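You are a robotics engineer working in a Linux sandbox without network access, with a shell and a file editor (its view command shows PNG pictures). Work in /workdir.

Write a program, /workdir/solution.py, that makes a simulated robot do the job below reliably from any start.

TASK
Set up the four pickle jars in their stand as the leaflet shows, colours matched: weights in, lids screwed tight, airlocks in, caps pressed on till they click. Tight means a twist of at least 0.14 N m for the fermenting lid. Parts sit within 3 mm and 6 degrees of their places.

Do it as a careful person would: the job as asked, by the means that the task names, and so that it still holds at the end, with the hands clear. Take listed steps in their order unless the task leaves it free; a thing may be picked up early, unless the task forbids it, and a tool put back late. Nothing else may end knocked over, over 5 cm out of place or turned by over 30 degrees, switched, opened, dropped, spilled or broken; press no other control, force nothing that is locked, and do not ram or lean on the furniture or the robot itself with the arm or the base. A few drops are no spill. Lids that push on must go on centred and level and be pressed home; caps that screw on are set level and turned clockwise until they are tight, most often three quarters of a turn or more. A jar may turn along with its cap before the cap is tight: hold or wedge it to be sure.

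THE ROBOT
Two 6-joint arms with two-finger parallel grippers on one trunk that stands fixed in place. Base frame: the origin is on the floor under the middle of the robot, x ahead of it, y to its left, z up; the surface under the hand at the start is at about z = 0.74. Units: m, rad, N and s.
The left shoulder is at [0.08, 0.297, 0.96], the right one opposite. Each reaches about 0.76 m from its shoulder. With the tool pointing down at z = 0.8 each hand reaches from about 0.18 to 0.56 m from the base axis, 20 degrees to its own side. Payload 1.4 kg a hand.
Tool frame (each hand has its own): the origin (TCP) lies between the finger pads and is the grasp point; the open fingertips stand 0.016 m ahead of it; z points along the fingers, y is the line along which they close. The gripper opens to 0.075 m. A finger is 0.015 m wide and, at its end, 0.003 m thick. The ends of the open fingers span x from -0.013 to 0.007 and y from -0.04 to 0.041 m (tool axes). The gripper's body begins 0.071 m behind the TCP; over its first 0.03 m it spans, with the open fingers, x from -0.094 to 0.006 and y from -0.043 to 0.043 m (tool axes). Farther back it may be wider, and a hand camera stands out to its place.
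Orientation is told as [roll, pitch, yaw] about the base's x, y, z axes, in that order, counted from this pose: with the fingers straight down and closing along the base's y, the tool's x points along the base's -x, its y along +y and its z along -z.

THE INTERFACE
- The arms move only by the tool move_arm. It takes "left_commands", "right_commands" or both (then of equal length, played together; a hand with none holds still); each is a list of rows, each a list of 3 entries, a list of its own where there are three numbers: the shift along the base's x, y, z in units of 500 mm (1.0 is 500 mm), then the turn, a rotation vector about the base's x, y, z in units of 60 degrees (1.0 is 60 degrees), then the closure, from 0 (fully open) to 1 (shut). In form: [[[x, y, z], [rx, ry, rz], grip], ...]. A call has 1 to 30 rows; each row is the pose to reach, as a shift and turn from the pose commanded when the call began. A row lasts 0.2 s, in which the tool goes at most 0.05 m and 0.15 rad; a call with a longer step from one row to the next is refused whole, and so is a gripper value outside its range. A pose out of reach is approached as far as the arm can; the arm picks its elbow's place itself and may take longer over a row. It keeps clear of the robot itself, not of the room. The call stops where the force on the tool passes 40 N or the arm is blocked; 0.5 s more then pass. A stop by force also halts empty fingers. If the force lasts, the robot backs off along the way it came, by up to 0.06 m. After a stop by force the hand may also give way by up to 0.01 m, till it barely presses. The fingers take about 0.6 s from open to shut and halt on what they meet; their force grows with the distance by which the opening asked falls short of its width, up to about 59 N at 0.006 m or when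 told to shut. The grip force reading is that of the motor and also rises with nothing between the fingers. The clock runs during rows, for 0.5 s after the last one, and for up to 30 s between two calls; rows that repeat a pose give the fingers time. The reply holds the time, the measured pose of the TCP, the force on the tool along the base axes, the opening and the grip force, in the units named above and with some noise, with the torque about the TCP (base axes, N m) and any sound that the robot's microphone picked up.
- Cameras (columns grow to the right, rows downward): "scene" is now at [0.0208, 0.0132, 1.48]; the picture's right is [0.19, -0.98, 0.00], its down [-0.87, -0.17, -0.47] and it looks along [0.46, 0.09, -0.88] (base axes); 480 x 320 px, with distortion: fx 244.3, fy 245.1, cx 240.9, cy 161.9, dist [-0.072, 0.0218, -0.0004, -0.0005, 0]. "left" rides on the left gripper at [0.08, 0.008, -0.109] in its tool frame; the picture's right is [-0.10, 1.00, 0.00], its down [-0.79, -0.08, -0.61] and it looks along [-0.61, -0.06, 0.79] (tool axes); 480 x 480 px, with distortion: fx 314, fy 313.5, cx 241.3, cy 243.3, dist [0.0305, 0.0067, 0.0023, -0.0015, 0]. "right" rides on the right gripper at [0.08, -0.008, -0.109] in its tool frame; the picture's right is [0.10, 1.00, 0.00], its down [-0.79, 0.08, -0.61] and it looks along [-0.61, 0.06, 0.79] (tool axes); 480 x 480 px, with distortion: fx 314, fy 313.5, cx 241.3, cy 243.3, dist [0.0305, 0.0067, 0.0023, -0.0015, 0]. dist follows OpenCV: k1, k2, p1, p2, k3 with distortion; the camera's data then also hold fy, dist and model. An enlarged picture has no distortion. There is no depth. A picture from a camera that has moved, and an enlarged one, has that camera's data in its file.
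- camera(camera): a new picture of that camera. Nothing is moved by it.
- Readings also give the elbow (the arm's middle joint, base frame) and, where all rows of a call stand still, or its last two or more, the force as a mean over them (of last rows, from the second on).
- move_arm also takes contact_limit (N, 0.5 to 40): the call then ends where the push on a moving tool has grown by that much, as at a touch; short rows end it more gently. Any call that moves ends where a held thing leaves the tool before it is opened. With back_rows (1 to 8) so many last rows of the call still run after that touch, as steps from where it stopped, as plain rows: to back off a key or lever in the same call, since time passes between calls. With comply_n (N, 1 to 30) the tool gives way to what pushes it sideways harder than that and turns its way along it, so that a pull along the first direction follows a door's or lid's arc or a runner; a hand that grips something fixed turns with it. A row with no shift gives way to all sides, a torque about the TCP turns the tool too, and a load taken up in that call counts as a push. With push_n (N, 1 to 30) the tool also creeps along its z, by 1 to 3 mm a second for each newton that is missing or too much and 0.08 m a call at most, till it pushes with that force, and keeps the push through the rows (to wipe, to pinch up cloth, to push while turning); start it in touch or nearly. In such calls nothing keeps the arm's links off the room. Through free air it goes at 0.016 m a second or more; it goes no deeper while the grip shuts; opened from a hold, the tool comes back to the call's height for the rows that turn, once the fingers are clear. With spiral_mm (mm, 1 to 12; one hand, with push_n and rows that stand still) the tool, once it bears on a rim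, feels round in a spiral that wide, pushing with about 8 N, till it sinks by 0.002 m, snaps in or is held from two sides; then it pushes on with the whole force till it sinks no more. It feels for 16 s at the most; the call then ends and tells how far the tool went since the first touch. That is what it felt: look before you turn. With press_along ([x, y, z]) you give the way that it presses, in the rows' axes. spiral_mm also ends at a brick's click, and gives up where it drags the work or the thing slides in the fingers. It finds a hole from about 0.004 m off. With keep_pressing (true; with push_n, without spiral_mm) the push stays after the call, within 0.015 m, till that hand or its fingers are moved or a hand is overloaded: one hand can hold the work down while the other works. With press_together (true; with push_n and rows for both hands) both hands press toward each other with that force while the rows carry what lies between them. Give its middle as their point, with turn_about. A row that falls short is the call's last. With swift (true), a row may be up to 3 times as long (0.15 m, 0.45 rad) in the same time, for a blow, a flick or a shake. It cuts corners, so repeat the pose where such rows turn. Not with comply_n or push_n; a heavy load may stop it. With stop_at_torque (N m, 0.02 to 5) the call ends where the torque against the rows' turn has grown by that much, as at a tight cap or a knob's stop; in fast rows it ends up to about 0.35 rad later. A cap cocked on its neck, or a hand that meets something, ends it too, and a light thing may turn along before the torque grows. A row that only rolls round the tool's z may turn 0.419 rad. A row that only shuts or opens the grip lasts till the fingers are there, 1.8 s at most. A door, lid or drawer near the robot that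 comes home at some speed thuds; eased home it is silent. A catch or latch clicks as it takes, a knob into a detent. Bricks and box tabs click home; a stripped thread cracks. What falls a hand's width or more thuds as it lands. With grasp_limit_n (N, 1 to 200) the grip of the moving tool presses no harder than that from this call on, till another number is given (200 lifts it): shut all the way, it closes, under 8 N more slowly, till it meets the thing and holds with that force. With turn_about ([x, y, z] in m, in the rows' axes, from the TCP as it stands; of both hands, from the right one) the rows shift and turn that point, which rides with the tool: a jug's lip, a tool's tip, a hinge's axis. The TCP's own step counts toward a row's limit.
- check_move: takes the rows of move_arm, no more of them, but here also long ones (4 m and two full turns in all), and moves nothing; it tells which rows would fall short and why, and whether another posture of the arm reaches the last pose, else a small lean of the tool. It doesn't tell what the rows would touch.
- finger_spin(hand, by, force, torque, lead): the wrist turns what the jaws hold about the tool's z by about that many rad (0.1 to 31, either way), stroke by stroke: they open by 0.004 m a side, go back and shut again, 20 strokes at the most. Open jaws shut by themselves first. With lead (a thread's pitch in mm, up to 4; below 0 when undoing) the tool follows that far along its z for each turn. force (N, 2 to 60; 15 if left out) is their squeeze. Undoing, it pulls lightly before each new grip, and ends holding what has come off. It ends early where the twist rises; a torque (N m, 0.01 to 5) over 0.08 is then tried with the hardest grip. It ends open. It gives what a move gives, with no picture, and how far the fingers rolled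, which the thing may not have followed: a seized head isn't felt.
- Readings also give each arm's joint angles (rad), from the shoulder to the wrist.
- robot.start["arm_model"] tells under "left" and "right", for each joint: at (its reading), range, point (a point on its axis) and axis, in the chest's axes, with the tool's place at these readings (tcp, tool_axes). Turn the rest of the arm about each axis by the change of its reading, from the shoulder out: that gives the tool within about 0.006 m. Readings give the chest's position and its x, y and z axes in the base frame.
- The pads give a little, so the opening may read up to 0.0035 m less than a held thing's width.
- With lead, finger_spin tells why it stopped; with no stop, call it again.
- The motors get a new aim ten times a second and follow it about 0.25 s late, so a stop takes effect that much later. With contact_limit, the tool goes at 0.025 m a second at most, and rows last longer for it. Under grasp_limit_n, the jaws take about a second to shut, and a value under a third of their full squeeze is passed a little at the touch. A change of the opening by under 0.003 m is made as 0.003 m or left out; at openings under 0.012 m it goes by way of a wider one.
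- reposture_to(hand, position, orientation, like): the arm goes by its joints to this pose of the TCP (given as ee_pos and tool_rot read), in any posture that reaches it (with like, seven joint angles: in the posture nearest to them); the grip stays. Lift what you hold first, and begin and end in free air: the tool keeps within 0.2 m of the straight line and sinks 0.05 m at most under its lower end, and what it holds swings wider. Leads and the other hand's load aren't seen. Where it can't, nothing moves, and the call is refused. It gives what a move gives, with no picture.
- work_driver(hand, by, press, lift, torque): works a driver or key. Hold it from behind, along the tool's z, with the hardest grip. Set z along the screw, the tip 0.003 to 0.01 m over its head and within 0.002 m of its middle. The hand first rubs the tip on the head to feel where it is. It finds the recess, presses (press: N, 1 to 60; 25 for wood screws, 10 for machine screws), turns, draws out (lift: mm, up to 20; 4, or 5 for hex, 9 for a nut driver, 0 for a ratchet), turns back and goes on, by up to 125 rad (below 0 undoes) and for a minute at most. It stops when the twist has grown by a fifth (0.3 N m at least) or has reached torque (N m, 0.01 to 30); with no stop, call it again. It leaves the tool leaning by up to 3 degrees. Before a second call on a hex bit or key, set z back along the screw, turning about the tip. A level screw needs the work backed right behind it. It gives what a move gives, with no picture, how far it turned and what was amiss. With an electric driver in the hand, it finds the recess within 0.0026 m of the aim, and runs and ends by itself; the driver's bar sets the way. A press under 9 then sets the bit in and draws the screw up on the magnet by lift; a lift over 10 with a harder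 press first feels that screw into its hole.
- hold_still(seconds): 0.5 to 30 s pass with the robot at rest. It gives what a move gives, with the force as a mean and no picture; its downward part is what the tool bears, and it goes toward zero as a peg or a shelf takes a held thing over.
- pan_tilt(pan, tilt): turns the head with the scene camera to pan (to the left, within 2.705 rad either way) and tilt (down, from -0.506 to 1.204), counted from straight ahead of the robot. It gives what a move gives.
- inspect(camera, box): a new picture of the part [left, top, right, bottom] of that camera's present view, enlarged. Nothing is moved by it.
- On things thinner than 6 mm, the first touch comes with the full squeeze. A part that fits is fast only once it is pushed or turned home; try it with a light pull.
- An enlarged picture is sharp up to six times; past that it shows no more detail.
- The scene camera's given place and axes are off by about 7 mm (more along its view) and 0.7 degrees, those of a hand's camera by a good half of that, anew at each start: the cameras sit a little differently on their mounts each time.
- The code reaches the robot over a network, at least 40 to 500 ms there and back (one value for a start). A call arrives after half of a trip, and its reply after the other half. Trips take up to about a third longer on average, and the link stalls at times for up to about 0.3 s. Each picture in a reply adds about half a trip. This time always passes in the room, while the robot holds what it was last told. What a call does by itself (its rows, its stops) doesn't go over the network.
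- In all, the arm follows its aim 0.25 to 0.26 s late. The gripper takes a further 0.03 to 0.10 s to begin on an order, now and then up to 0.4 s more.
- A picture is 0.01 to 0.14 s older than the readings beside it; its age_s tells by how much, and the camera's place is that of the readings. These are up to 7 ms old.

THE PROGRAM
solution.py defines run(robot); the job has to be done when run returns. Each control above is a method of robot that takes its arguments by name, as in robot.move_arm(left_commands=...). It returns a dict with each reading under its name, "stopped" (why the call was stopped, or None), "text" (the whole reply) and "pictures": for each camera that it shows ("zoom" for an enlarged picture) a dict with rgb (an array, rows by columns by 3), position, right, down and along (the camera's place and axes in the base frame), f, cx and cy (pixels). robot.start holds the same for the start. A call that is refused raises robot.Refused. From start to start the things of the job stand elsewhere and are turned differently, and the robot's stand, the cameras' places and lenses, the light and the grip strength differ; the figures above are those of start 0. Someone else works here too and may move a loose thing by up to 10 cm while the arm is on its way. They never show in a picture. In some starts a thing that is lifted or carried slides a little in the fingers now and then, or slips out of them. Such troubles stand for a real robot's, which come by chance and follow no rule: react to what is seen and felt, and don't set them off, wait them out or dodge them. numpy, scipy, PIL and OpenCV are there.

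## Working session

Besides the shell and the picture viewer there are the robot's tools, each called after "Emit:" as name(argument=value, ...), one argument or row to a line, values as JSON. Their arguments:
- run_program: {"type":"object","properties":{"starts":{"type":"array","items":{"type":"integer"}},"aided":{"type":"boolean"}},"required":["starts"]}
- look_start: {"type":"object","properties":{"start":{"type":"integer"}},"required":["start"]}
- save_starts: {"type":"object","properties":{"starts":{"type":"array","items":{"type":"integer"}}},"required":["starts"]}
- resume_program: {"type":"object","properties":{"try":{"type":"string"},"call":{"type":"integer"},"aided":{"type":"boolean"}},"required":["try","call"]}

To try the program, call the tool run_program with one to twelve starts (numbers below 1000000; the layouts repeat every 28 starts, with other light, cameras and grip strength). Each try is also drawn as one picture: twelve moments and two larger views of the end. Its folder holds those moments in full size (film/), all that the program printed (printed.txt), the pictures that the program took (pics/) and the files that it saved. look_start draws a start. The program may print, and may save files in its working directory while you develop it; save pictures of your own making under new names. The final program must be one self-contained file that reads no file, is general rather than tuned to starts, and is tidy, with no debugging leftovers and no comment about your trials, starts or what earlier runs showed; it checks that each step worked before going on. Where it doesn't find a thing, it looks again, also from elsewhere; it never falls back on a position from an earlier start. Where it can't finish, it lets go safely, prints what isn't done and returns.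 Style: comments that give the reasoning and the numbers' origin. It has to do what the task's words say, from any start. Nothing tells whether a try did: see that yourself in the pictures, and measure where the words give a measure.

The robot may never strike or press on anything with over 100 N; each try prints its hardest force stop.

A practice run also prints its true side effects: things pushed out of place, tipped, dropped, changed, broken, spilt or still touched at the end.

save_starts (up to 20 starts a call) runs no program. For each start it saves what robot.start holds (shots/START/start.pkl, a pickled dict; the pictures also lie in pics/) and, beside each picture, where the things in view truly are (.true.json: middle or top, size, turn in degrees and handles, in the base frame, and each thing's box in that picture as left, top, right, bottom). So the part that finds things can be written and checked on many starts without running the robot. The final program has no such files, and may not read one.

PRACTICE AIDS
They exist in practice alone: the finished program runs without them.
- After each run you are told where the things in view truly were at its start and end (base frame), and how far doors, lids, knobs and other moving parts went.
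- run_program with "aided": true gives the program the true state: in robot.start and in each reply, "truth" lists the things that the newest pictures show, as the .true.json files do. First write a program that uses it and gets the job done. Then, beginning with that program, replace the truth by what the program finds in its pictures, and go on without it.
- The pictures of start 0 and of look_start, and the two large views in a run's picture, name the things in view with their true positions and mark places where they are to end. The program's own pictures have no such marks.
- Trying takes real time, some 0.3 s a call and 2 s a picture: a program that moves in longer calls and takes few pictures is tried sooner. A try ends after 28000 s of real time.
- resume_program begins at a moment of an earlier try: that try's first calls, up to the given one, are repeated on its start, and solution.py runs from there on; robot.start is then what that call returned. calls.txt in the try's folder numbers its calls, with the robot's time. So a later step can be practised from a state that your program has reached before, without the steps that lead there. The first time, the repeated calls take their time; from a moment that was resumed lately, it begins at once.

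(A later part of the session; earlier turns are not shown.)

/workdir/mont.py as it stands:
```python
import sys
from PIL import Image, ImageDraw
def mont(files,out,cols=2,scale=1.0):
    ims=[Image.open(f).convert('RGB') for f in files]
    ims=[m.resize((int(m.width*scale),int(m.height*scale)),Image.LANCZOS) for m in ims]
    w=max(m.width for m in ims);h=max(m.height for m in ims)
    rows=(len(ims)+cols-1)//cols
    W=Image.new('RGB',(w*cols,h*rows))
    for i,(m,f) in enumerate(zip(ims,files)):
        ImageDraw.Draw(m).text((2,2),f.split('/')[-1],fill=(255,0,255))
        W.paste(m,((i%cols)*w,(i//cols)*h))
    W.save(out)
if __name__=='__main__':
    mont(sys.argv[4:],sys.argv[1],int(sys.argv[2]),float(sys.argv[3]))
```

View /workdir/tmp/a.png

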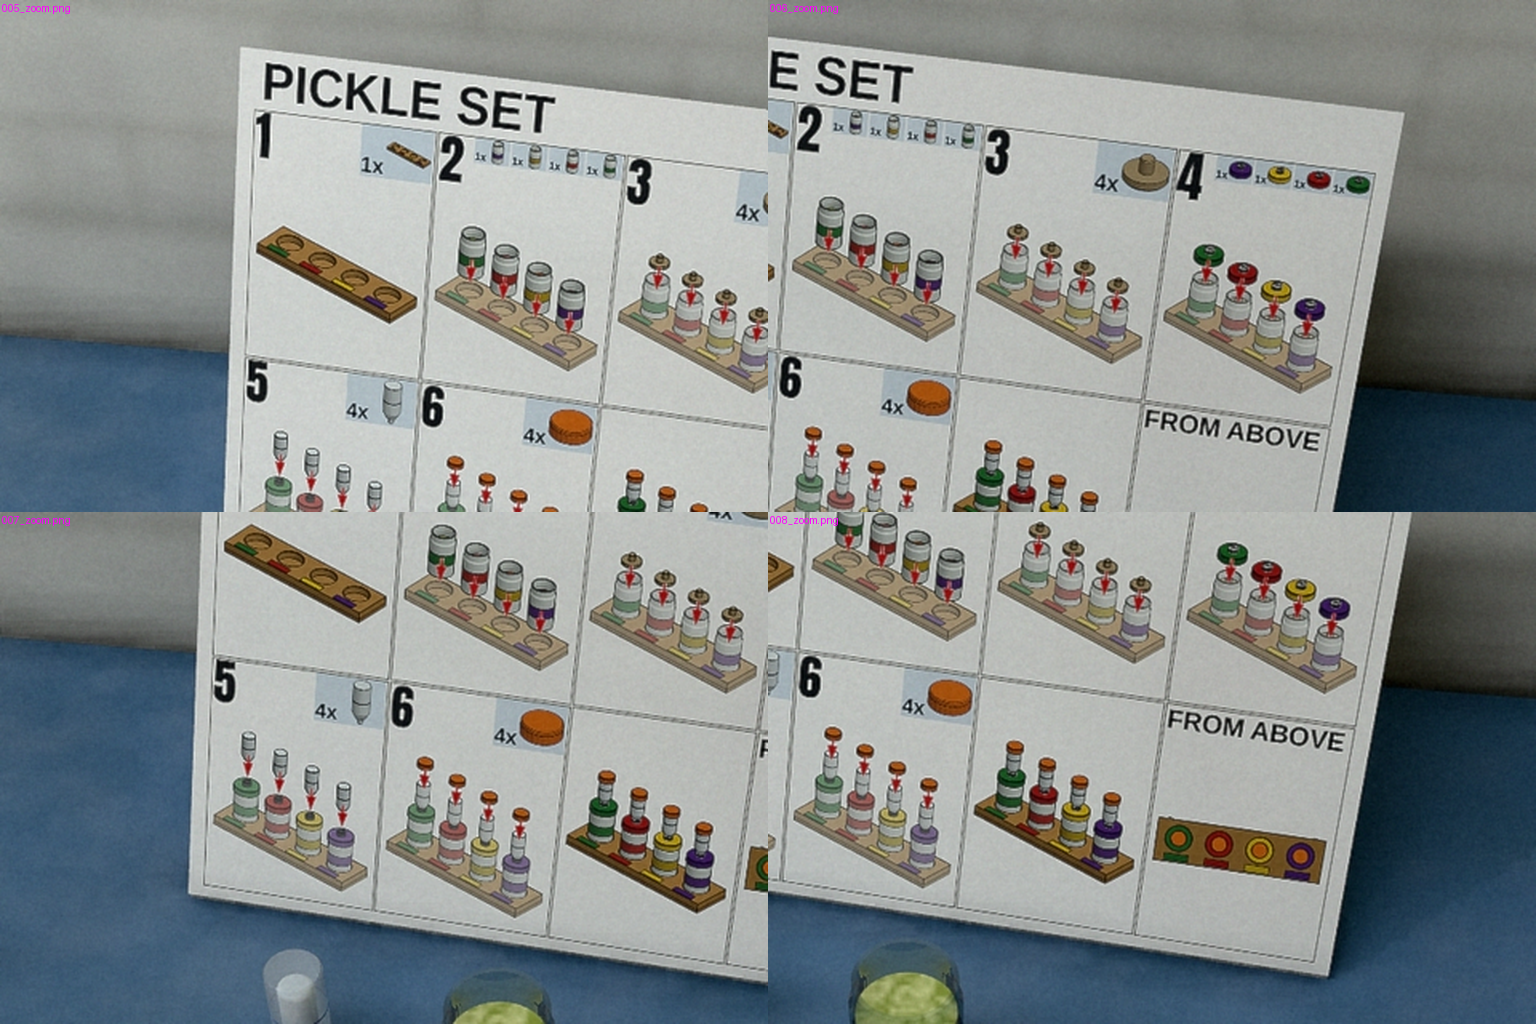

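View /workdir/tmp/b.png

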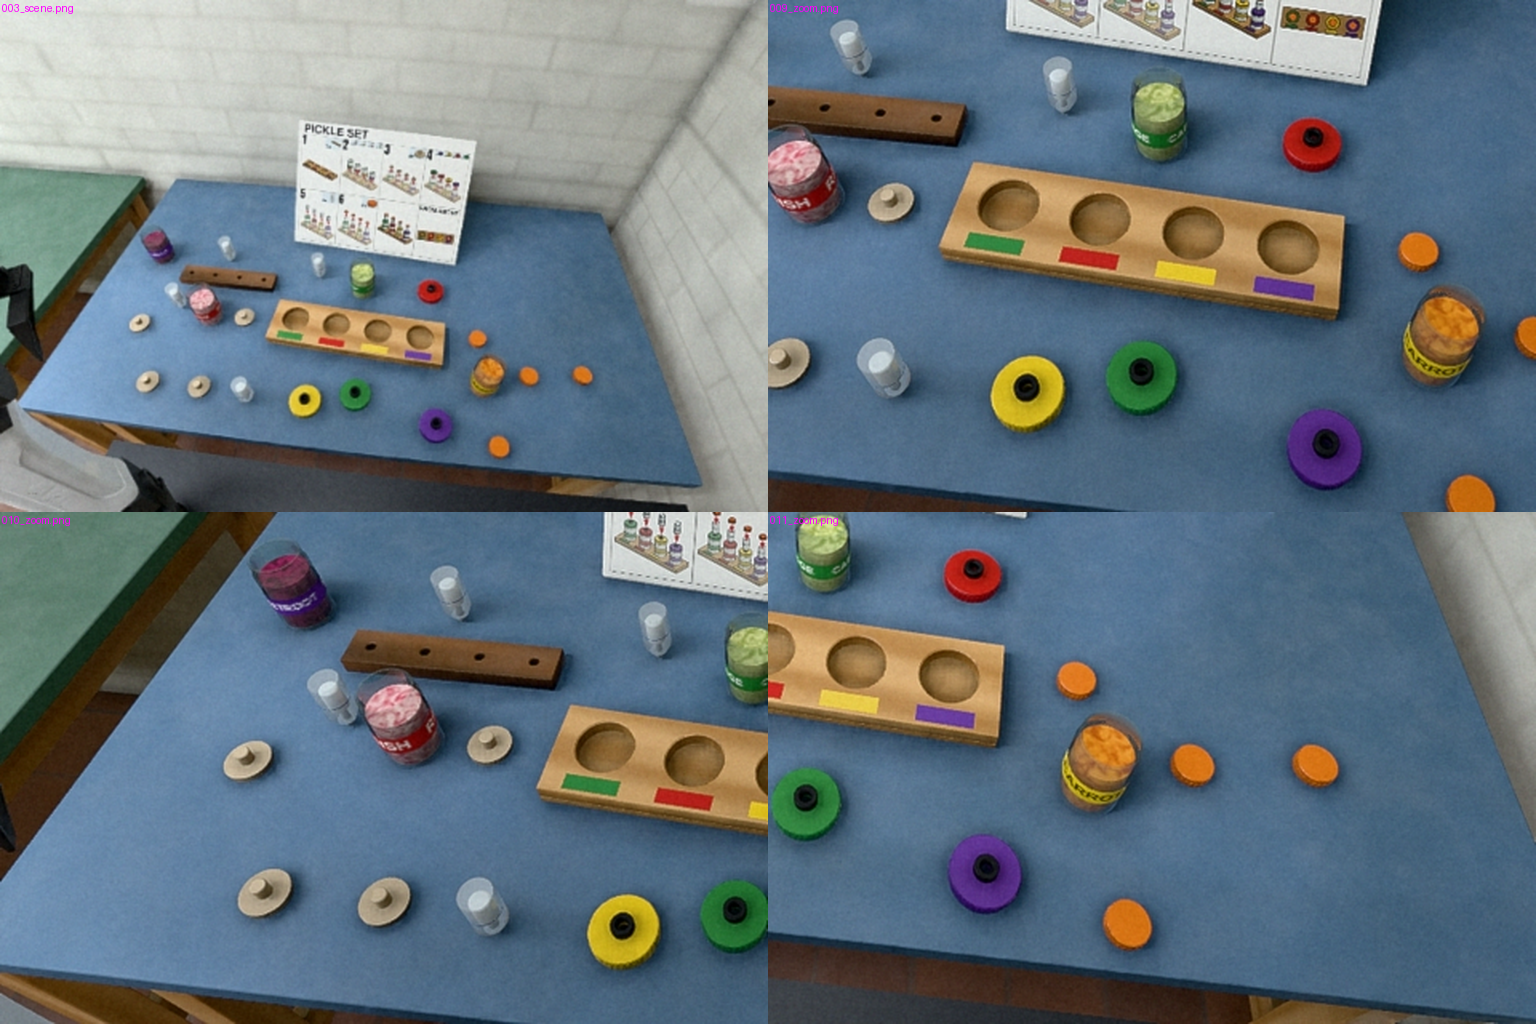

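```bash
cd /workdir; python3 - <<'E'
import json,glob,collections
import numpy as np
for s in range(28):
    seen={}
    for c in ['scene','left','right']:
        for t in json.load(open(f'shots/{s}/pics/000_{c}.true.json'))['things']:
            seen[(t['name'],tuple(t['centre']))]=t
    print(s,'AL',[(t['centre'][:2],t['tilt'],t['foot_top_z'][0]) if t['tilt'] or t['foot_top_z'][0]!=0.74 else t['centre'][:2] for t in seen.values() if t['name']=='airlock'])
    print('    J',[(t['name'][11:14],t['centre'][:2]) for t in seen.values() if 'jar' in t['name']], 'W',[t['centre'][:2] for t in seen.values() if 'wei' in t['name']])
E
```

```text
0 AL [[0.634, 0.442], [0.293, 0.286], [0.608, 0.209], [0.484, 0.505]]
    J [('cab', [0.578, 0.101]), ('rad', [0.466, 0.429]), ('car', [0.37, -0.168]), ('bee', [0.622, 0.617])] W [[0.427, 0.581], [0.3, 0.497], [0.471, 0.353], [0.304, 0.39]]
1 AL [[0.653, 0.055], [0.56, 0.236]]
    J [('cab', [0.39, -0.499]), ('rad', [0.431, 0.289]), ('car', [0.489, -0.298]), ('bee', [0.677, 0.137])] W [[0.331, 0.046], [0.511, 0.494], [0.494, 0.412], [0.322, 0.264]]
2 AL [[0.507, 0.23], [0.398, 0.266], [0.636, 0.004]]
    J [('cab', [0.564, -0.408]), ('rad', [0.658, 0.415]), ('bee', [0.499, 0.415])] W [[0.285, 0.071], [0.267, 0.175], [0.391, 0.332], [0.409, 0.046]]
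3 AL [[0.577, 0.199], [0.561, -0.055], [0.274, 0.253], [0.31, 0.129]]
    J [('cab', [0.429, -0.345]), ('rad', [0.647, 0.332]), ('car', [0.554, -0.141]), ('bee', [0.434, 0.184])] W [[0.44, 0.47], [0.582, 0.05], [0.291, 0.405], [0.42, 0.301]]
4 AL [[0.535, 0.298], [0.799, 0.426], [0.631, 0.216], [0.364, 0.544]]
    J [('cab', [0.55, -0.207]), ('rad', [0.536, 0.391]), ('car', [0.568, -0.36]), ('bee', [0.721, 0.29])] W [[0.339, 0.252], [0.401, 0.467], [0.526, 0.585], [0.41, 0.362]]
5 AL [[0.468, 0.313], [0.411, 0.364], [0.388, 0.189], [0.403, 0.543]]
    J [('cab', [0.576, -0.004]), ('rad', [0.427, 0.471]), ('car', [0.604, -0.197]), ('bee', [0.285, 0.312])] W [[0.292, 0.207], [0.639, 0.365], [0.383, 0.298], [0.335, 0.57]]
6 AL [[0.664, 0.158], [0.424, 0.283], [0.489, 0.361], [0.584, -0.222]]
    J [('cab', [0.663, -0.405]), ('rad', [0.483, 0.221]), ('car', [0.57, -0.536]), ('bee', [0.607, 0.038])] W [[0.277, 0.115], [0.462, 0.107], [0.31, 0.312], [0.355, 0.159]]
7 AL [[0.313, 0.476], [0.443, 0.582], [0.345, 0.385], [0.589, 0.152]]
    J [('cab', [0.551, -0.389]), ('rad', [0.634, 0.382]), ('car', [0.266, -0.355]), ('bee', [0.541, 0.083])] W [[0.194, 0.19], [0.24, 0.422], [0.436, 0.403], [0.228, 0.354]]
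8 AL [[0.616, 0.504], [0.643, 0.21], [0.392, 0.265], [0.556, 0.363]]
    J [('cab', [0.362, 0.023]), ('rad', [0.424, 0.355]), ('car', [0.628, 0.003]), ('bee', [0.341, 0.369])] W [[0.331, 0.498], [0.761, 0.345], [0.433, 0.469], [0.306, 0.287]]
9 AL [[0.719, 0.19], [0.426, 0.226], [0.661, 0.343], [0.314, 0.043]]
    J [('cab', [0.561, -0.398]), ('rad', [0.256, -0.031]), ('car', [0.665, -0.541]), ('bee', [0.259, 0.236])] W [[0.419, 0.422], [0.338, 0.255], [0.258, 0.125], [0.353, 0.344]]
10 AL [[0.383, 0.445], [0.514, 0.345], [0.705, 0.408], [0.638, 0.375]]
    J [('cab', [0.353, -0.192]), ('rad', [0.3, 0.425]), ('car', [0.479, -0.336]), ('bee', [0.57, 0.058])] W [[0.588, 0.155], [0.359, 0.174], [0.477, 0.524], [0.29, 0.212]]
11 AL [[0.706, 0.454], [0.583, 0.483], [0.426, 0.396], [0.403, 0.039]]
    J [('cab', [0.635, -0.068]), ('rad', [0.342, 0.45]), ('car', [0.336, -0.24]), ('bee', [0.63, 0.152])] W [[0.356, -0.031], [0.512, 0.398], [0.334, 0.301], [0.76, 0.354]]
12 AL [[0.691, 0.269], [0.591, 0.526], [0.684, 0.18], [0.656, 0.082]]
    J [('cab', [0.346, -0.256]), ('rad', [0.723, 0.353]), ('car', [0.465, -0.259]), ('bee', [0.364, 0.523])] W [[0.402, 0.281], [0.536, 0.446], [0.504, 0.312], [0.322, 0.282]]
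13 AL [[0.514, 0.373], [0.659, 0.326], [0.323, 0.004]]
    J [('cab', [0.496, -0.34]), ('rad', [0.301, 0.471]), ('car', [0.329, -0.387]), ('bee', [0.455, 0.214])] W [[0.644, 0.193], [0.597, 0.106], [0.448, 0.425], [0.454, 0.303]]
14 AL [[0.783, 0.304], [0.674, 0.226], [0.425, 0.287], [0.531, 0.179]]
    J [('cab', [0.352, -0.465]), ('rad', [0.534, 0.344]), ('car', [0.654, -0.344]), ('bee', [0.415, 0.449])] W [[0.465, 0.177], [0.657, 0.081], [0.423, 0.358], [0.349, 0.167]]
15 AL [[0.501, 0.409], [0.516, 0.242], [0.448, 0.379], [0.367, 0.268]]
    J [('cab', [0.444, -0.453]), ('rad', [0.736, 0.461]), ('car', [0.399, -0.238]), ('bee', [0.287, -0.024])] W [[0.283, 0.285], [0.703, 0.2], [0.277, 0.077], [0.342, 0.405]]
16 AL [[0.581, 0.483], [0.356, 0.427], [0.321, 0.165], [0.717, 0.334]]
    J [('cab', [0.294, -0.521]), ('rad', [0.585, 0.155]), ('car', [0.301, -0.317]), ('bee', [0.492, 0.418])] W [[0.282, 0.414], [0.302, -0.025], [0.308, 0.345], [0.478, 0.297]]
17 AL [[0.492, 0.255], [0.523, 0.325], [0.466, 0.5], [0.752, 0.291]]
    J [('rad', [0.694, 0.406]), ('car', [0.4, -0.352]), ('bee', [0.291, 0.305])] W [[0.398, 0.227], [0.464, 0.351], [0.281, 0.209], [0.381, 0.136]]
18 AL [[0.458, 0.394], [0.522, 0.083], [0.558, -0.031]]
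    J [('cab', [0.253, -0.374]), ('rad', [0.604, 0.281]), ('car', [0.497, -0.423]), ('bee', [0.346, 0.208])] W [[0.377, 0.345], [0.247, 0.349], [0.259, 0.424], [0.256, 0.206]]
19 AL [[0.676, 0.326], [0.66, 0.455], [0.641, 0.064], [0.267, 0.125]]
    J [('cab', [0.574, -0.203]), ('rad', [0.491, 0.376]), ('car', [0.235, -0.21]), ('bee', [0.415, 0.277])] W [[0.289, 0.185], [0.286, 0.282], [0.335, 0.099]]
20 AL [[0.42, 0.39], [0.567, 0.302], [0.719, 0.207], [0.538, 0.234]]
    J [('cab', [0.693, -0.243]), ('rad', [0.494, 0.433]), ('car', [0.584, -0.393]), ('bee', [0.441, 0.309])] W [[0.442, 0.043], [0.411, 0.478], [0.383, 0.168]]
21 AL [[0.486, 0.377], [0.67, 0.416], [0.265, 0.06]]
    J [('cab', [0.339, -0.256]), ('rad', [0.596, 0.073]), ('car', [0.461, -0.498]), ('bee', [0.484, 0.252])] W [[0.282, 0.386], [0.261, 0.161], [0.368, 0.444], [0.348, 0.312]]
22 AL [[0.505, 0.373], [0.711, 0.399], [0.582, 0.227]]
    J [('cab', [0.468, -0.418]), ('rad', [0.4, 0.523]), ('car', [0.395, -0.279]), ('bee', [0.336, 0.045])] W [[0.749, 0.335], [0.338, 0.379], [0.461, 0.287], [0.318, 0.168]]
23 AL [([0.58, 0.218], 90, 0.737), [0.44, 0.38], [0.64, 0.145], [0.341, 0.193]]
    J [('cab', [0.635, 0.004]), ('rad', [0.418, 0.301]), ('bee', [0.513, 0.27])] W [[0.306, 0.049], [0.717, 0.382], [0.54, 0.462], [0.416, 0.149]]
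24 AL [[0.322, 0.214], [0.317, 0.405], [0.589, 0.163], [0.618, 0.363]]
    J [('cab', [0.383, -0.342]), ('rad', [0.527, 0.457]), ('car', [0.312, -0.219]), ('bee', [0.41, 0.37])] W [[0.213, -0.009], [0.324, 0.05], [0.241, 0.302], [0.409, 0.26]]
25 AL [[0.595, 0.079], [0.281, 0.041], [0.437, 0.377], [0.345, -0.06]]
    J [('cab', [0.353, -0.347]), ('rad', [0.666, 0.307]), ('car', [0.677, -0.482]), ('bee', [0.458, 0.277])] W [[0.503, 0.371], [0.683, 0.215], [0.35, 0.277], [0.502, 0.165]]
26 AL [[0.632, 0.585], [0.682, 0.389], [0.492, 0.37]]
    J [('cab', [0.418, -0.14]), ('rad', [0.599, 0.191]), ('car', [0.611, -0.218]), ('bee', [0.471, 0.58])] W [[0.304, 0.509], [0.257, 0.16], [0.464, 0.466], [0.301, 0.392]]
27 AL [[0.782, 0.215], [0.436, 0.259], [0.682, 0.074]]
    J [('cab', [0.48, -0.6]), ('rad', [0.535, 0.325]), ('car', [0.355, -0.522]), ('bee', [0.459, 0.189])] W [[0.293, 0.125], [0.691, 0.248], [0.508, 0.418], [0.344, 0.298]]
```

View /workdir/tmp/m6.png

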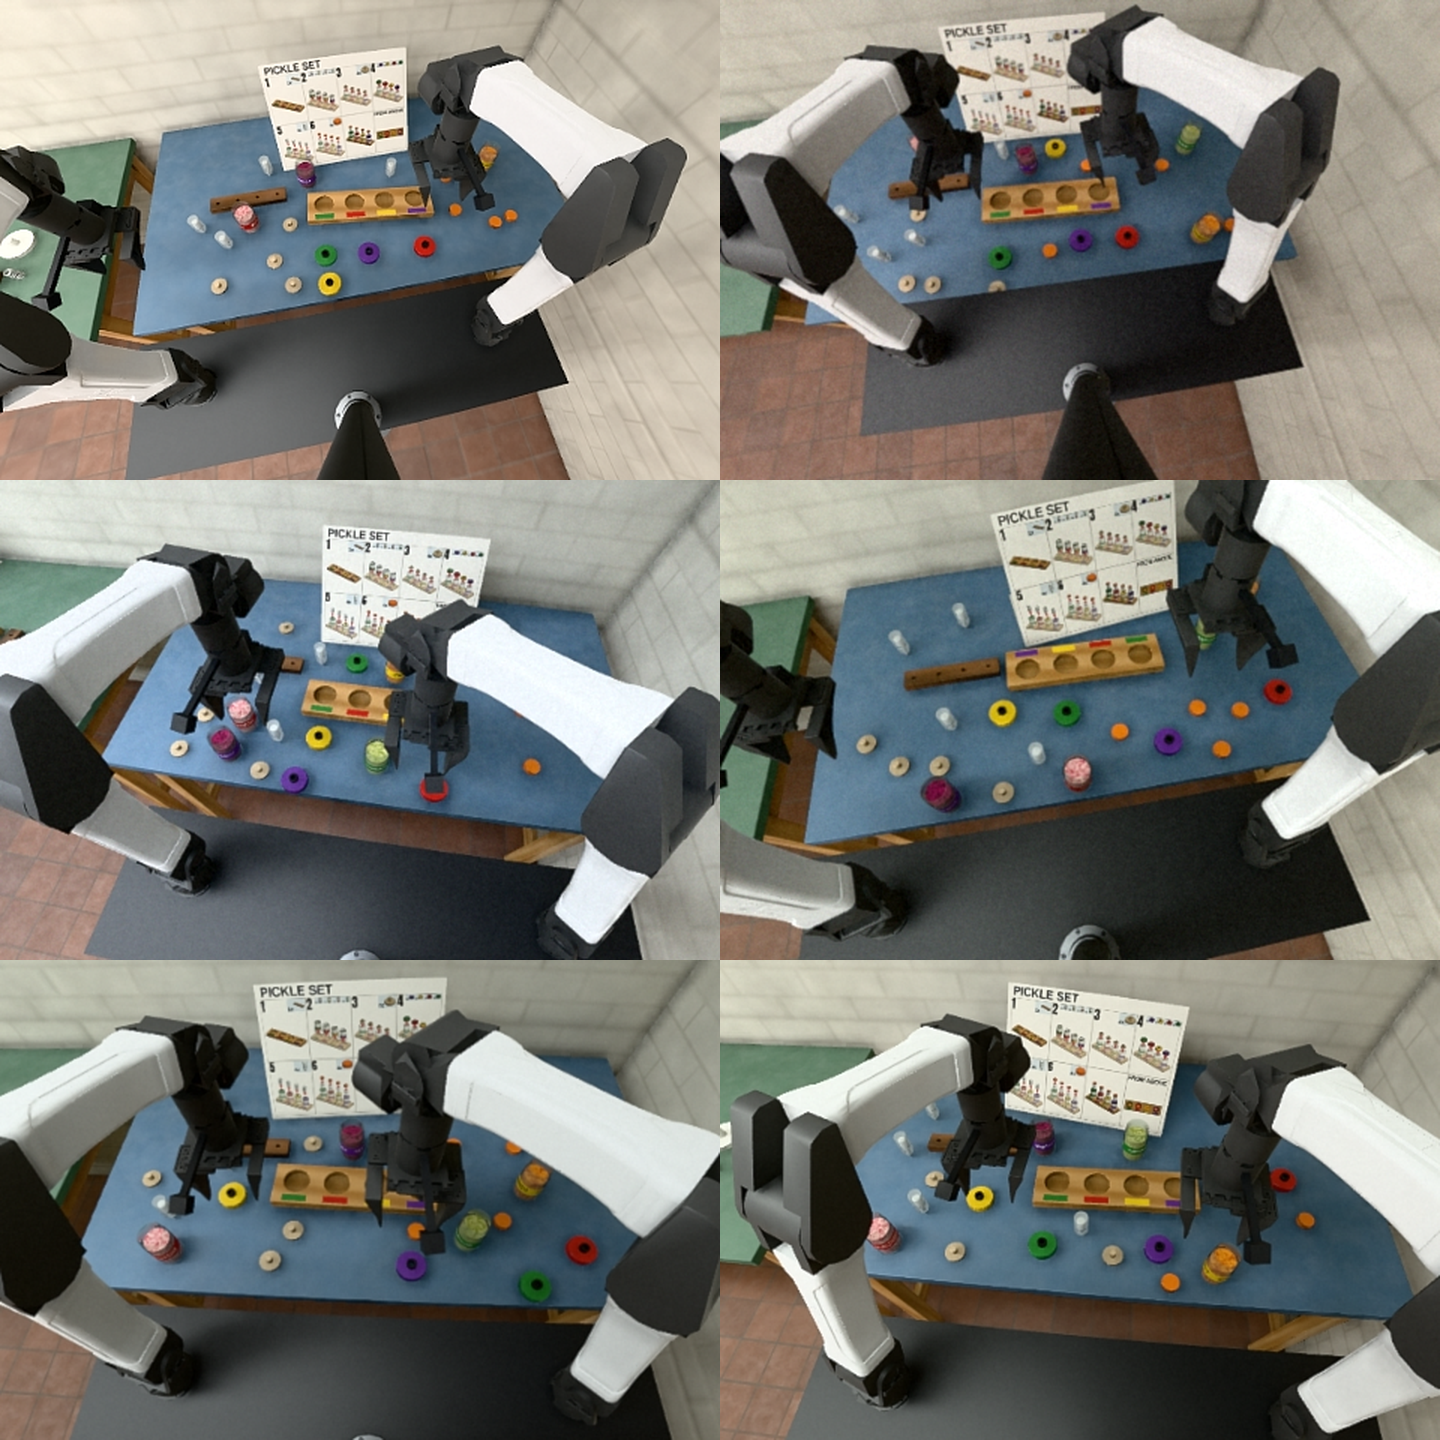

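```bash
cd /workdir; python3 - <<'E'
from PIL import Image, ImageDraw
W=Image.new('RGB',(4*480,4*250))
for i,s in enumerate(range(12,28)):
    m=Image.open(f'shots/{s}/pics/000_scene.png').convert('RGB').crop((0,0,480,250))
    ImageDraw.Draw(m).text((2,2),str(s),fill=(255,0,255))
    W.paste(m,((i%4)*480,(i//4)*250))
W.save('tmp/a.png')
E
```

```text
(no output)
```

View /workdir/tmp/a.png

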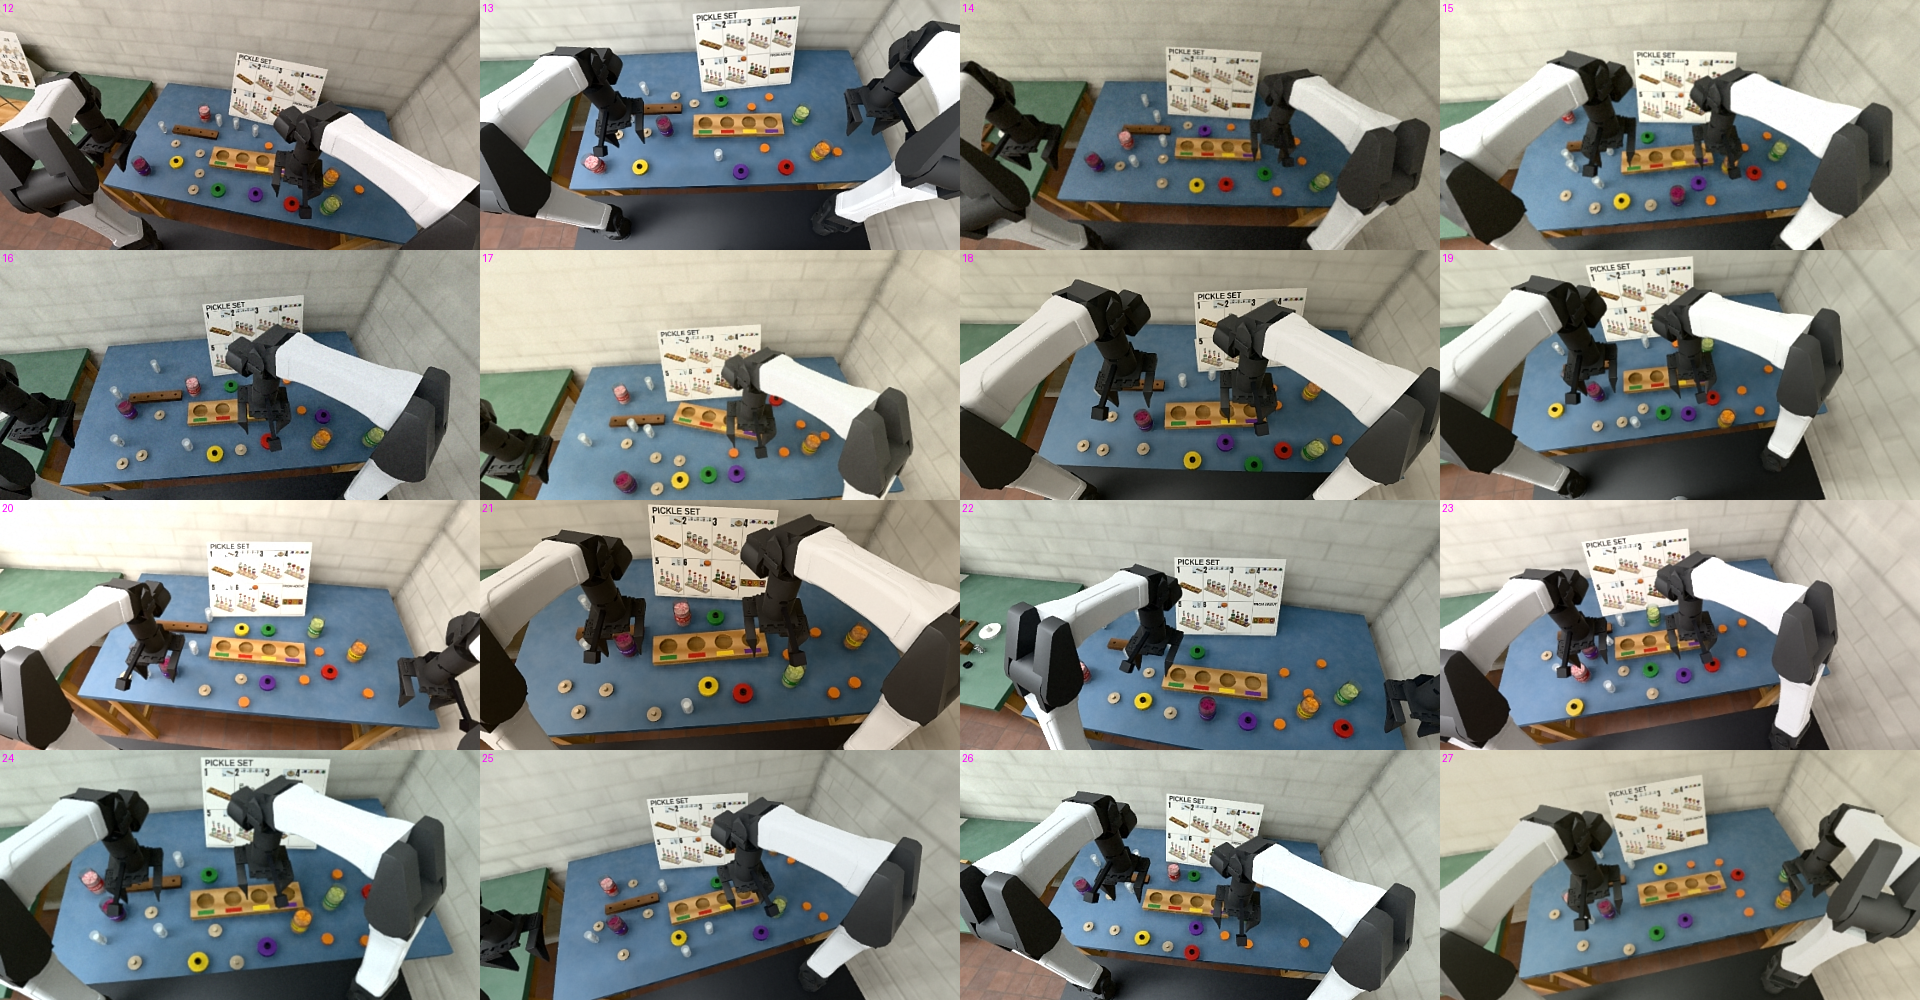

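```bash
cd /workdir
cat > kin.py <<'E'
import numpy as np
from scipy.spatial.transform import Rotation as Rot
R0=np.diag([-1.,1,-1])
def rv(v): return Rot.from_rotvec(v).as_matrix()
def lg(R): return Rot.from_matrix(R).as_rotvec()
def rpy(a): return Rot.from_euler('xyz',a).as_matrix()@R0
class Kin:
    def __init__(s,m,chest=np.array([0,0,0.96])):
        idx=[0,1,3,4,5,6]
        s.at=np.array(m['at'])[idx]; s.rng=np.array(m['range'])[idx]
        s.pt=np.array(m['point'])[idx]+chest; s.ax=np.array(m['axis'])[idx]; s.ax/=np.linalg.norm(s.ax,axis=1)[:,None]
        s.tcp=np.array(m['tcp'])+chest; s.R=Rot.from_matrix(np.array(m['tool_axes']).T).as_matrix()
    def fk(s,q,full=False):
        R=np.eye(3);t=np.zeros(3);P=[];A=[]
        for i in range(6):
            P.append(R@s.pt[i]+t);A.append(R@s.ax[i])
            Ri=rv(s.ax[i]*(q[i]-s.at[i])); t=R@(s.pt[i]-Ri@s.pt[i])+t; R=R@Ri
        if full: return R@s.tcp+t,R@s.R,np.array(P),np.array(A)
        return R@s.tcp+t,R@s.R
E
python3 - <<'E'
import pickle,numpy as np
from kin import *
np.set_printoptions(precision=4,suppress=True)
for s in [0,1,2,9]:
    d=pickle.load(open(f'shots/{s}/start.pkl','rb'))
    for h in ['left','right']:
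        k=Kin(d['arm_model'][h])
        p,R,P,A=k.fk(np.array([0,0,np.pi/2,np.pi/2,np.pi/2,0]),True)
        if s<2: print(s,h,p,'\n',R,'\n',P,'\n',A)
        else: print(p,P[-1])
        print(' check',k.tcp-d[h+'_ee_pos'], lg(k.R@rpy(d[h+'_tool_rot']).T))
E
```

```text
0 left [0.281  0.3    1.0437] 
 [[-1.      0.0001 -0.    ]
 [ 0.0001  1.     -0.    ]
 [ 0.     -0.     -1.    ]] 
 [[0.06   0.3    0.9191]
 [0.08   0.3    0.96  ]
 [0.08   0.2999 1.224 ]
 [0.325  0.3    1.284 ]
 [0.3645 0.3    1.21  ]
 [0.325  0.3    1.1747]] 
 [[ 0.      0.     -1.    ]
 [ 0.0001  1.      0.    ]
 [ 0.0001  1.     -0.    ]
 [ 0.0001  1.     -0.    ]
 [ 1.     -0.     -0.0001]
 [ 0.      0.      1.    ]]
 check [0.0002 0.     0.    ] [-0.0002 -0.0001 -0.0003]
0 right [ 0.281  -0.2999  1.0436] 
 [[-1.     -0.0001 -0.0001]
 [-0.0001  1.      0.    ]
 [ 0.0001  0.     -1.    ]] 
 [[ 0.06   -0.3     0.9191]
 [ 0.0799 -0.3     0.96  ]
 [ 0.08   -0.3     1.224 ]
 [ 0.325  -0.2999  1.284 ]
 [ 0.3645 -0.3     1.2099]
 [ 0.325  -0.3     1.1747]] 
 [[ 0.      0.      1.    ]
 [-0.      1.      0.    ]
 [-0.      1.      0.    ]
 [-0.      1.      0.    ]
 [-1.     -0.      0.0001]
 [-0.0001  0.     -1.    ]]
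 check [ 0.0001 -0.0001  0.    ] [-0.0009 -0.0009  0.    ]
1 left [0.281  0.3    1.0437] 
 [[-1.     -0.     -0.0001]
 [-0.      1.      0.    ]
 [ 0.0001  0.     -1.    ]] 
 [[0.06   0.3    0.9191]
 [0.08   0.3    0.96  ]
 [0.08   0.3    1.224 ]
 [0.325  0.3    1.284 ]
 [0.3645 0.3    1.21  ]
 [0.325  0.3    1.1747]] 
 [[ 0.      0.     -1.    ]
 [ 0.      1.      0.    ]
 [ 0.      1.     -0.    ]
 [ 0.      1.     -0.    ]
 [ 1.     -0.     -0.0001]
 [ 0.0001 -0.      1.    ]]
 check [-0.0002  0.0001 -0.0001] [ 0.0005 -0.0009  0.001 ]
1 right [ 0.281  -0.2999  1.0437] 
 [[-1.      0.      0.0001]
 [ 0.      1.      0.    ]
 [-0.0001  0.     -1.    ]] 
 [[ 0.06   -0.3     0.9191]
 [ 0.08   -0.3     0.96  ]
 [ 0.08   -0.3     1.224 ]
 [ 0.325  -0.3     1.2841]
 [ 0.3644 -0.2999  1.21  ]
 [ 0.325  -0.3     1.1747]] 
 [[ 0.      0.      1.    ]
 [-0.0001  1.      0.    ]
 [-0.0001  1.     -0.    ]
 [-0.0001  1.     -0.    ]
 [-1.     -0.0001 -0.0001]
 [ 0.0001  0.     -1.    ]]
 check [0. 0. 0.] [-0.0002 -0.0006  0.0008]
[0.281  0.3001 1.0438] [0.3251 0.3    1.1747]
 check [ 0.0001 -0.0001 -0.    ] [-0.0006  0.0006 -0.0004]
[ 0.2809 -0.3     1.0436] [ 0.325  -0.3     1.1747]
 check [0.0001 0.     0.0002] [ 0.0003 -0.0009 -0.0002]
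[0.281  0.3    1.0437] [0.325  0.3    1.1747]
 check [-0.0002 -0.0001 -0.    ] [-0.0007 -0.      0.0005]
[ 0.281  -0.3001  1.0438] [ 0.325  -0.3     1.1747]
 check [-0.0001 -0.0001  0.0002] [-0.001   0.0007 -0.0008]
```

Emit:
save_starts(
  starts=[28,56,32,51,79,1031],
)

```text
shots/28: start.pkl, pics/000_scene.true.json, pics/000_right.true.json, pics/000_left.true.json
shots/56: start.pkl, pics/000_scene.true.json, pics/000_right.true.json, pics/000_left.true.json
shots/32: start.pkl, pics/000_scene.true.json, pics/000_right.true.json, pics/000_left.true.json
shots/51: start.pkl, pics/000_scene.true.json, pics/000_right.true.json, pics/000_left.true.json
shots/79: start.pkl, pics/000_scene.true.json, pics/000_right.true.json, pics/000_left.true.json
shots/1031: start.pkl, pics/000_scene.true.json, pics/000_right.true.json, pics/000_left.true.json
```

```bash
cd /workdir; python3 - <<'E'
import json,pickle
for s in [0,28,56,4,32,23,51,79,1031]:
    T=json.load(open(f'shots/{s}/pics/000_scene.true.json'))['things']
    d=pickle.load(open(f'shots/{s}/start.pkl','rb'))
    print(s,T[0]['centre'],T[0]['yaw'],[(t['centre'],t['tilt']) for t in T if t['name']=='airlock'],d['left_ee_pos'],d['right_ee_pos'])
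import numpy as np
print([ (np.round(pickle.load(open(f'shots/{s}/start.pkl','rb'))['left_ee_pos'],2).tolist(),np.round(pickle.load(open(f'shots/{s}/start.pkl','rb'))['right_ee_pos'],2).tolist()) for s in range(28)])
print([ (pickle.load(open(f'shots/{s}/start.pkl','rb'))['pictures']['scene']['f'],pickle.load(open(f'shots/{s}/start.pkl','rb'))['pictures']['left']['f'],pickle.load(open(f'shots/{s}/start.pkl','rb'))['pictures']['scene']['position'].tolist()) for s in range(8)])
from kin import *
for s in range(4):
    d=pickle.load(open(f'shots/{s}/start.pkl','rb'))
    for h in ['left','right']:
        R=rpy(d[h+'_tool_rot']);p=d['pictures'][h]
        print(R.T@(p['position']-d[h+'_ee_pos']), R.T@p['along'],p['f'],p['cx'],p['cy'])
E
```

```text
0 [0.457, 0.097, 0.753] -93.0 [([0.634, 0.442, 0.777], 0), ([0.293, 0.286, 0.777], 0), ([0.608, 0.209, 0.777], 0), ([0.484, 0.505, 0.777], 0)] [0.3001, 0.259, 1.006] [0.2685, -0.0318, 0.9651]
28 [0.457, 0.097, 0.753] -93.0 [([0.634, 0.442, 0.777], 0), ([0.293, 0.286, 0.777], 0), ([0.608, 0.209, 0.777], 0), ([0.484, 0.505, 0.777], 0)] [0.2955, 0.2645, 1.0144] [0.271, -0.0221, 0.9641]
56 [0.457, 0.097, 0.753] -93.0 [([0.634, 0.442, 0.777], 0), ([0.293, 0.286, 0.777], 0), ([0.608, 0.209, 0.777], 0), ([0.484, 0.505, 0.777], 0)] [0.3071, 0.2509, 1.0099] [0.2694, -0.0367, 0.9641]
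4 [0.488, 0.044, 0.753] -100.0 [([0.535, 0.298, 0.777], 0), ([0.799, 0.426, 0.777], 0), ([0.631, 0.216, 0.777], 0), ([0.364, 0.544, 0.777], 0)] [0.3054, 0.2488, 0.9643] [0.2703, -0.0403, 0.9643]
32 [0.488, 0.043, 0.753] -100.0 [([0.535, 0.298, 0.777], 0), ([0.799, 0.426, 0.777], 0), ([0.631, 0.216, 0.777], 0), ([0.365, 0.544, 0.777], 0)] [0.2113, 0.5134, 0.9624] [0.2677, -0.0536, 0.9645]
23 [0.52, -0.01, 0.753] -90.0 [([0.58, 0.218, 0.755], 90), ([0.44, 0.38, 0.777], 0), ([0.64, 0.145, 0.777], 0), ([0.341, 0.193, 0.777], 0)] [0.3447, 0.1938, 0.9641] [0.3221, -0.0893, 0.9646]
51 [0.519, -0.01, 0.753] -90.0 [([0.58, 0.218, 0.755], 90), ([0.44, 0.38, 0.777], 0), ([0.64, 0.144, 0.777], 0), ([0.341, 0.193, 0.777], 0)] [0.2907, 0.1627, 1.0112] [0.313, -0.1122, 0.9647]
79 [0.52, -0.01, 0.753] -90.0 [([0.58, 0.218, 0.755], 90), ([0.44, 0.38, 0.777], 0), ([0.64, 0.145, 0.777], 0), ([0.341, 0.193, 0.777], 0)] [0.3053, 0.1333, 0.9644] [0.3088, -0.1282, 1.0015]
1031 [0.519, -0.01, 0.753] -90.0 [([0.58, 0.218, 0.755], 90), ([0.44, 0.38, 0.777], 0), ([0.64, 0.144, 0.777], 0), ([0.341, 0.193, 0.777], 0)] [0.304, 0.1362, 0.9644] [0.2521, -0.1069, 1.0191]
[([0.3, 0.26, 1.01], [0.27, -0.03, 0.97]), ([0.28, 0.18, 1.03], [0.28, -0.43, 0.96]), ([0.3, 0.14, 1.0], [0.32, -0.1, 0.96]), ([0.3, 0.14, 0.96], [0.32, -0.1, 0.97]), ([0.31, 0.25, 0.96], [0.27, -0.04, 0.96]), ([0.29, 0.34, 0.96], [0.27, -0.01, 0.99]), ([0.3, 0.41, 0.97], [0.31, -0.24, 1.01]), ([0.34, 0.2, 0.96], [0.31, -0.11, 0.98]), ([0.3, 0.25, 1.0], [0.27, -0.04, 0.97]), ([0.3, 0.39, 0.96], [0.31, -0.25, 1.03]), ([0.32, 0.23, 0.96], [0.27, -0.05, 1.0]), ([0.35, 0.18, 0.97], [0.29, -0.16, 1.0]), ([0.25, 0.48, 0.99], [0.26, -0.07, 0.99]), ([0.29, 0.26, 0.96], [0.29, -0.41, 0.99]), ([0.27, 0.46, 1.02], [0.34, -0.19, 0.96]), ([0.31, 0.14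, 1.01], [0.3, -0.14, 0.96]), ([0.26, 0.47, 0.99], [0.26, -0.08, 0.99]), ([0.25, 0.48, 0.96], [0.32, -0.09, 0.97]), ([0.28, 0.18, 1.03], [0.26, -0.09, 1.0]), ([0.29, 0.17, 1.01], [0.27, -0.07, 0.96]), ([0.31, 0.25, 0.96], [0.29, -0.42, 0.96]), ([0.35, 0.19, 0.96], [0.3, -0.15, 1.0]), ([0.35, 0.19, 0.96], [0.28, -0.44, 0.96]), ([0.34, 0.19, 0.96], [0.32, -0.09, 0.96]), ([0.34, 0.21, 0.96], [0.32, -0.09, 0.96]), ([0.29, 0.43, 1.0], [0.28, -0.17, 1.0]), ([0.3, 0.25, 1.01], [0.27, -0.06, 0.96]), ([0.3, 0.13, 1.02], [0.26, -0.46, 0.96])]
[(244.3, 314.0, [0.0208, 0.0132, 1.48]), (239.2, 314.0, [0.0248, -0.0098, 1.4832]), (213.5, 314.0, [0.0228, -0.0089, 1.4811]), (235.6, 314.0, [0.0193, -0.0069, 1.4778]), (224.5, 314.0, [0.0252, 0.0119, 1.484]), (247.8, 314.0, [0.0183, 0.0181, 1.4788]), (193.5, 314.0, [0.0176, -0.0126, 1.4771]), (197.5, 314.0, [0.0122, -0.0086, 1.4725])]
[ 0.07992447  0.00741706 -0.10829976] [-0.60831834 -0.05896737  0.79147895] 314.0 241.3 243.3
[ 0.07901275 -0.00660991 -0.10839328] [-0.60895011  0.05989173  0.79095156] 314.0 241.3 243.3
[ 0.07987644  0.00785517 -0.10798524] [-0.60957052 -0.05905428  0.7905412 ] 314.0 241.3 243.3
[ 0.08109599 -0.00671822 -0.10857069] [-0.60948472  0.05963176  0.79057451] 314.0 241.3 243.3
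[ 0.08027533  0.00751344 -0.10832576] [-0.60988502 -0.06060231  0.79014465] 314.0 241.3 243.3
[ 0.07875482 -0.00849834 -0.10902971] [-0.61128911  0.05963829  0.78926922] 314.0 241.3 243.3
[ 0.08034196  0.00807143 -0.10849605] [-0.60962539 -0.06062869  0.79038238] 314.0 241.3 243.3
[ 0.08145343 -0.00864373 -0.10874638] [-0.61099204  0.05985706  0.7894324 ] 314.0 241.3 243.3
```

```bash
cd /workdir; cat > devlib.py <<'E'
import numpy as np, json, pickle
from scipy.spatial.transform import Rotation as Rot
np.set_printoptions(precision=4,suppress=True,linewidth=200)
R0=np.diag([-1.,1,-1])
def rv(v): return Rot.from_rotvec(v).as_matrix()
def lg(R): return Rot.from_matrix(R).as_rotvec()
def rpy(a): return Rot.from_euler('xyz',a).as_matrix()@R0
def ori(az,tilt): return rv([0,0,np.radians(az)])@rv([0,-np.radians(tilt),0])@R0
class Bot:
    def __init__(s,robot):
        s.r=robot; s.last=dict(robot.start); s.log=[('start',{},s.strip(robot.start))]; s.n=0
        s.g={'left':0.,'right':0.}
    def strip(s,r):
        d={k:v for k,v in r.items() if k!='pictures'}
        d['pictures']={c:{k:v for k,v in p.items() if k!='rgb'} for c,p in r.get('pictures',{}).items()}
        return d
    def call(s,name,**k):
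        r=getattr(s.r,name)(**k); s.n+=1
        s.log.append((name,k,s.strip(r)))
        if 'left_ee_pos' in r: s.last=r
        return r
    def save(s): pickle.dump(s.log,open('log.pkl','wb'))
    def pose(s,h): return np.array(s.last[h+'_ee_pos']),rpy(s.last[h+'_tool_rot'])
    def rel(s,h,d,w=(0,0,0),g=None,step=0.04,hold=0,**k):
        d=np.array(d,float);w=np.array(w,float)
        if g is not None: s.g[h]=g
        n=max(1,int(np.ceil(max(np.linalg.norm(d)/step,np.linalg.norm(w)/0.14))))
        rows=[[list(d*min(1,(i+1)/n)/0.5),list(w*min(1,(i+1)/n)/(np.pi/3)),s.g[h]] for i in range(n+hold)]
        return s.call('move_arm',**{h+'_commands':rows},**k)
    def go(s,h,p,R,g=None,**k):
        p0,Rc=s.pose(h)
        r=s.rel(h,np.array(p)-p0,lg(R@Rc.T),g,**k)
        p1,R1=s.pose(h)
        print(s.n,h,'go',np.array(p),'err mm',np.round((p1-p)*1000,1),'deg',np.round(np.degrees(lg(R1@R.T)),1),'F',r[h+'_ft_force'],r[h+'_ft_torque'],'w',r[h+'_width'],r['stopped'],[ (k,v) for k,v in r.items() if 'reach' in k or 'sound' in k])
        return r
    def zoom(s,cam,X,w):
        if cam=='scene': p=s.scene
        else: p=s.call('camera',camera=cam)['pictures'][cam]
        d=np.array(X)-p['position']; z=d@p['along']
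        u,v=p['cx']+p['f']*(d@p['right'])/z, p['cy']+p['f']*(d@p['down'])/z
        h=w if cam!='scene' else w*2/3
        return s.call('inspect',camera=cam,box=[int(u-w),int(v-h),int(u+w),int(v+h)])
E
cat > mk.sh <<'E'
#!/bin/bash
cat devlib.py $1 > solution.py
E
chmod +x mk.sh
cat > e1.py <<'E'
def run(robot):
    b=Bot(robot)
    try: main(b)
    finally: b.save()
def main(b):
    b.go('right',[0.25,-0.45,0.98],ori(-30,20))
    # near-horizontal views of parts with the left hand camera
    for X,az,tilt,back,up in [((0.293,0.286,0.78),0,0,0.0,0.06),((0.324,0.081,0.755),-30,0,0,0.04),((0.304,0.39,0.755),20,0,0,0.04),((0.466,0.429,0.80),10,0,0.0,0.07),
                      ((0.484,0.505,0.78),40,35,0.05,0.06),((0.466,0.429,0.80),0,35,0.07,0.06),((0.457,0.2,0.77),-10,0,0,0.06),((0.578,0.101,0.8),-20,45,0.07,0.05),((0.608,0.209,0.78),-10,45,0.05,0.045)]:
        R=ori(az,tilt); a=np.radians(az)
        p=np.array(X)+[-back*np.cos(a),-back*np.sin(a),up]
        q=b.pose('left')[0]
        b.go('left',[q[0],q[1],0.93],b.pose('left')[1])
        b.go('left',[p[0],p[1],0.93],R)
        b.go('left',p,R)
        b.go('left',p,R)
        b.zoom('left',X,110)
    b.go('left',[0.45,0.1,0.95],ori(-60,20))
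    b.go('left',[0.40,0.0,0.90],ori(-90,0))
    b.go('left',[0.40,0.0,0.90],ori(-90,0))
    b.call('pan_tilt',pan=0.1,tilt=0.85)
    b.scene=b.call('camera',camera='scene')['pictures']['scene']
    b.zoom('scene',[0.4,0.0,1.0],100)
    b.zoom('scene',[0.4,0.0,0.95],60)
    b.go('right',[0.2,-0.2,0.93],ori(45,40))
    b.call('camera',camera='right')
    b.go('left',[0.40,0.0,0.90],ori(-10,0))
    b.call('camera',camera='right')
    b.zoom('scene',[0.4,0.0,0.95],60)
E
./mk.sh e1.py
```

```text
(no output)
```

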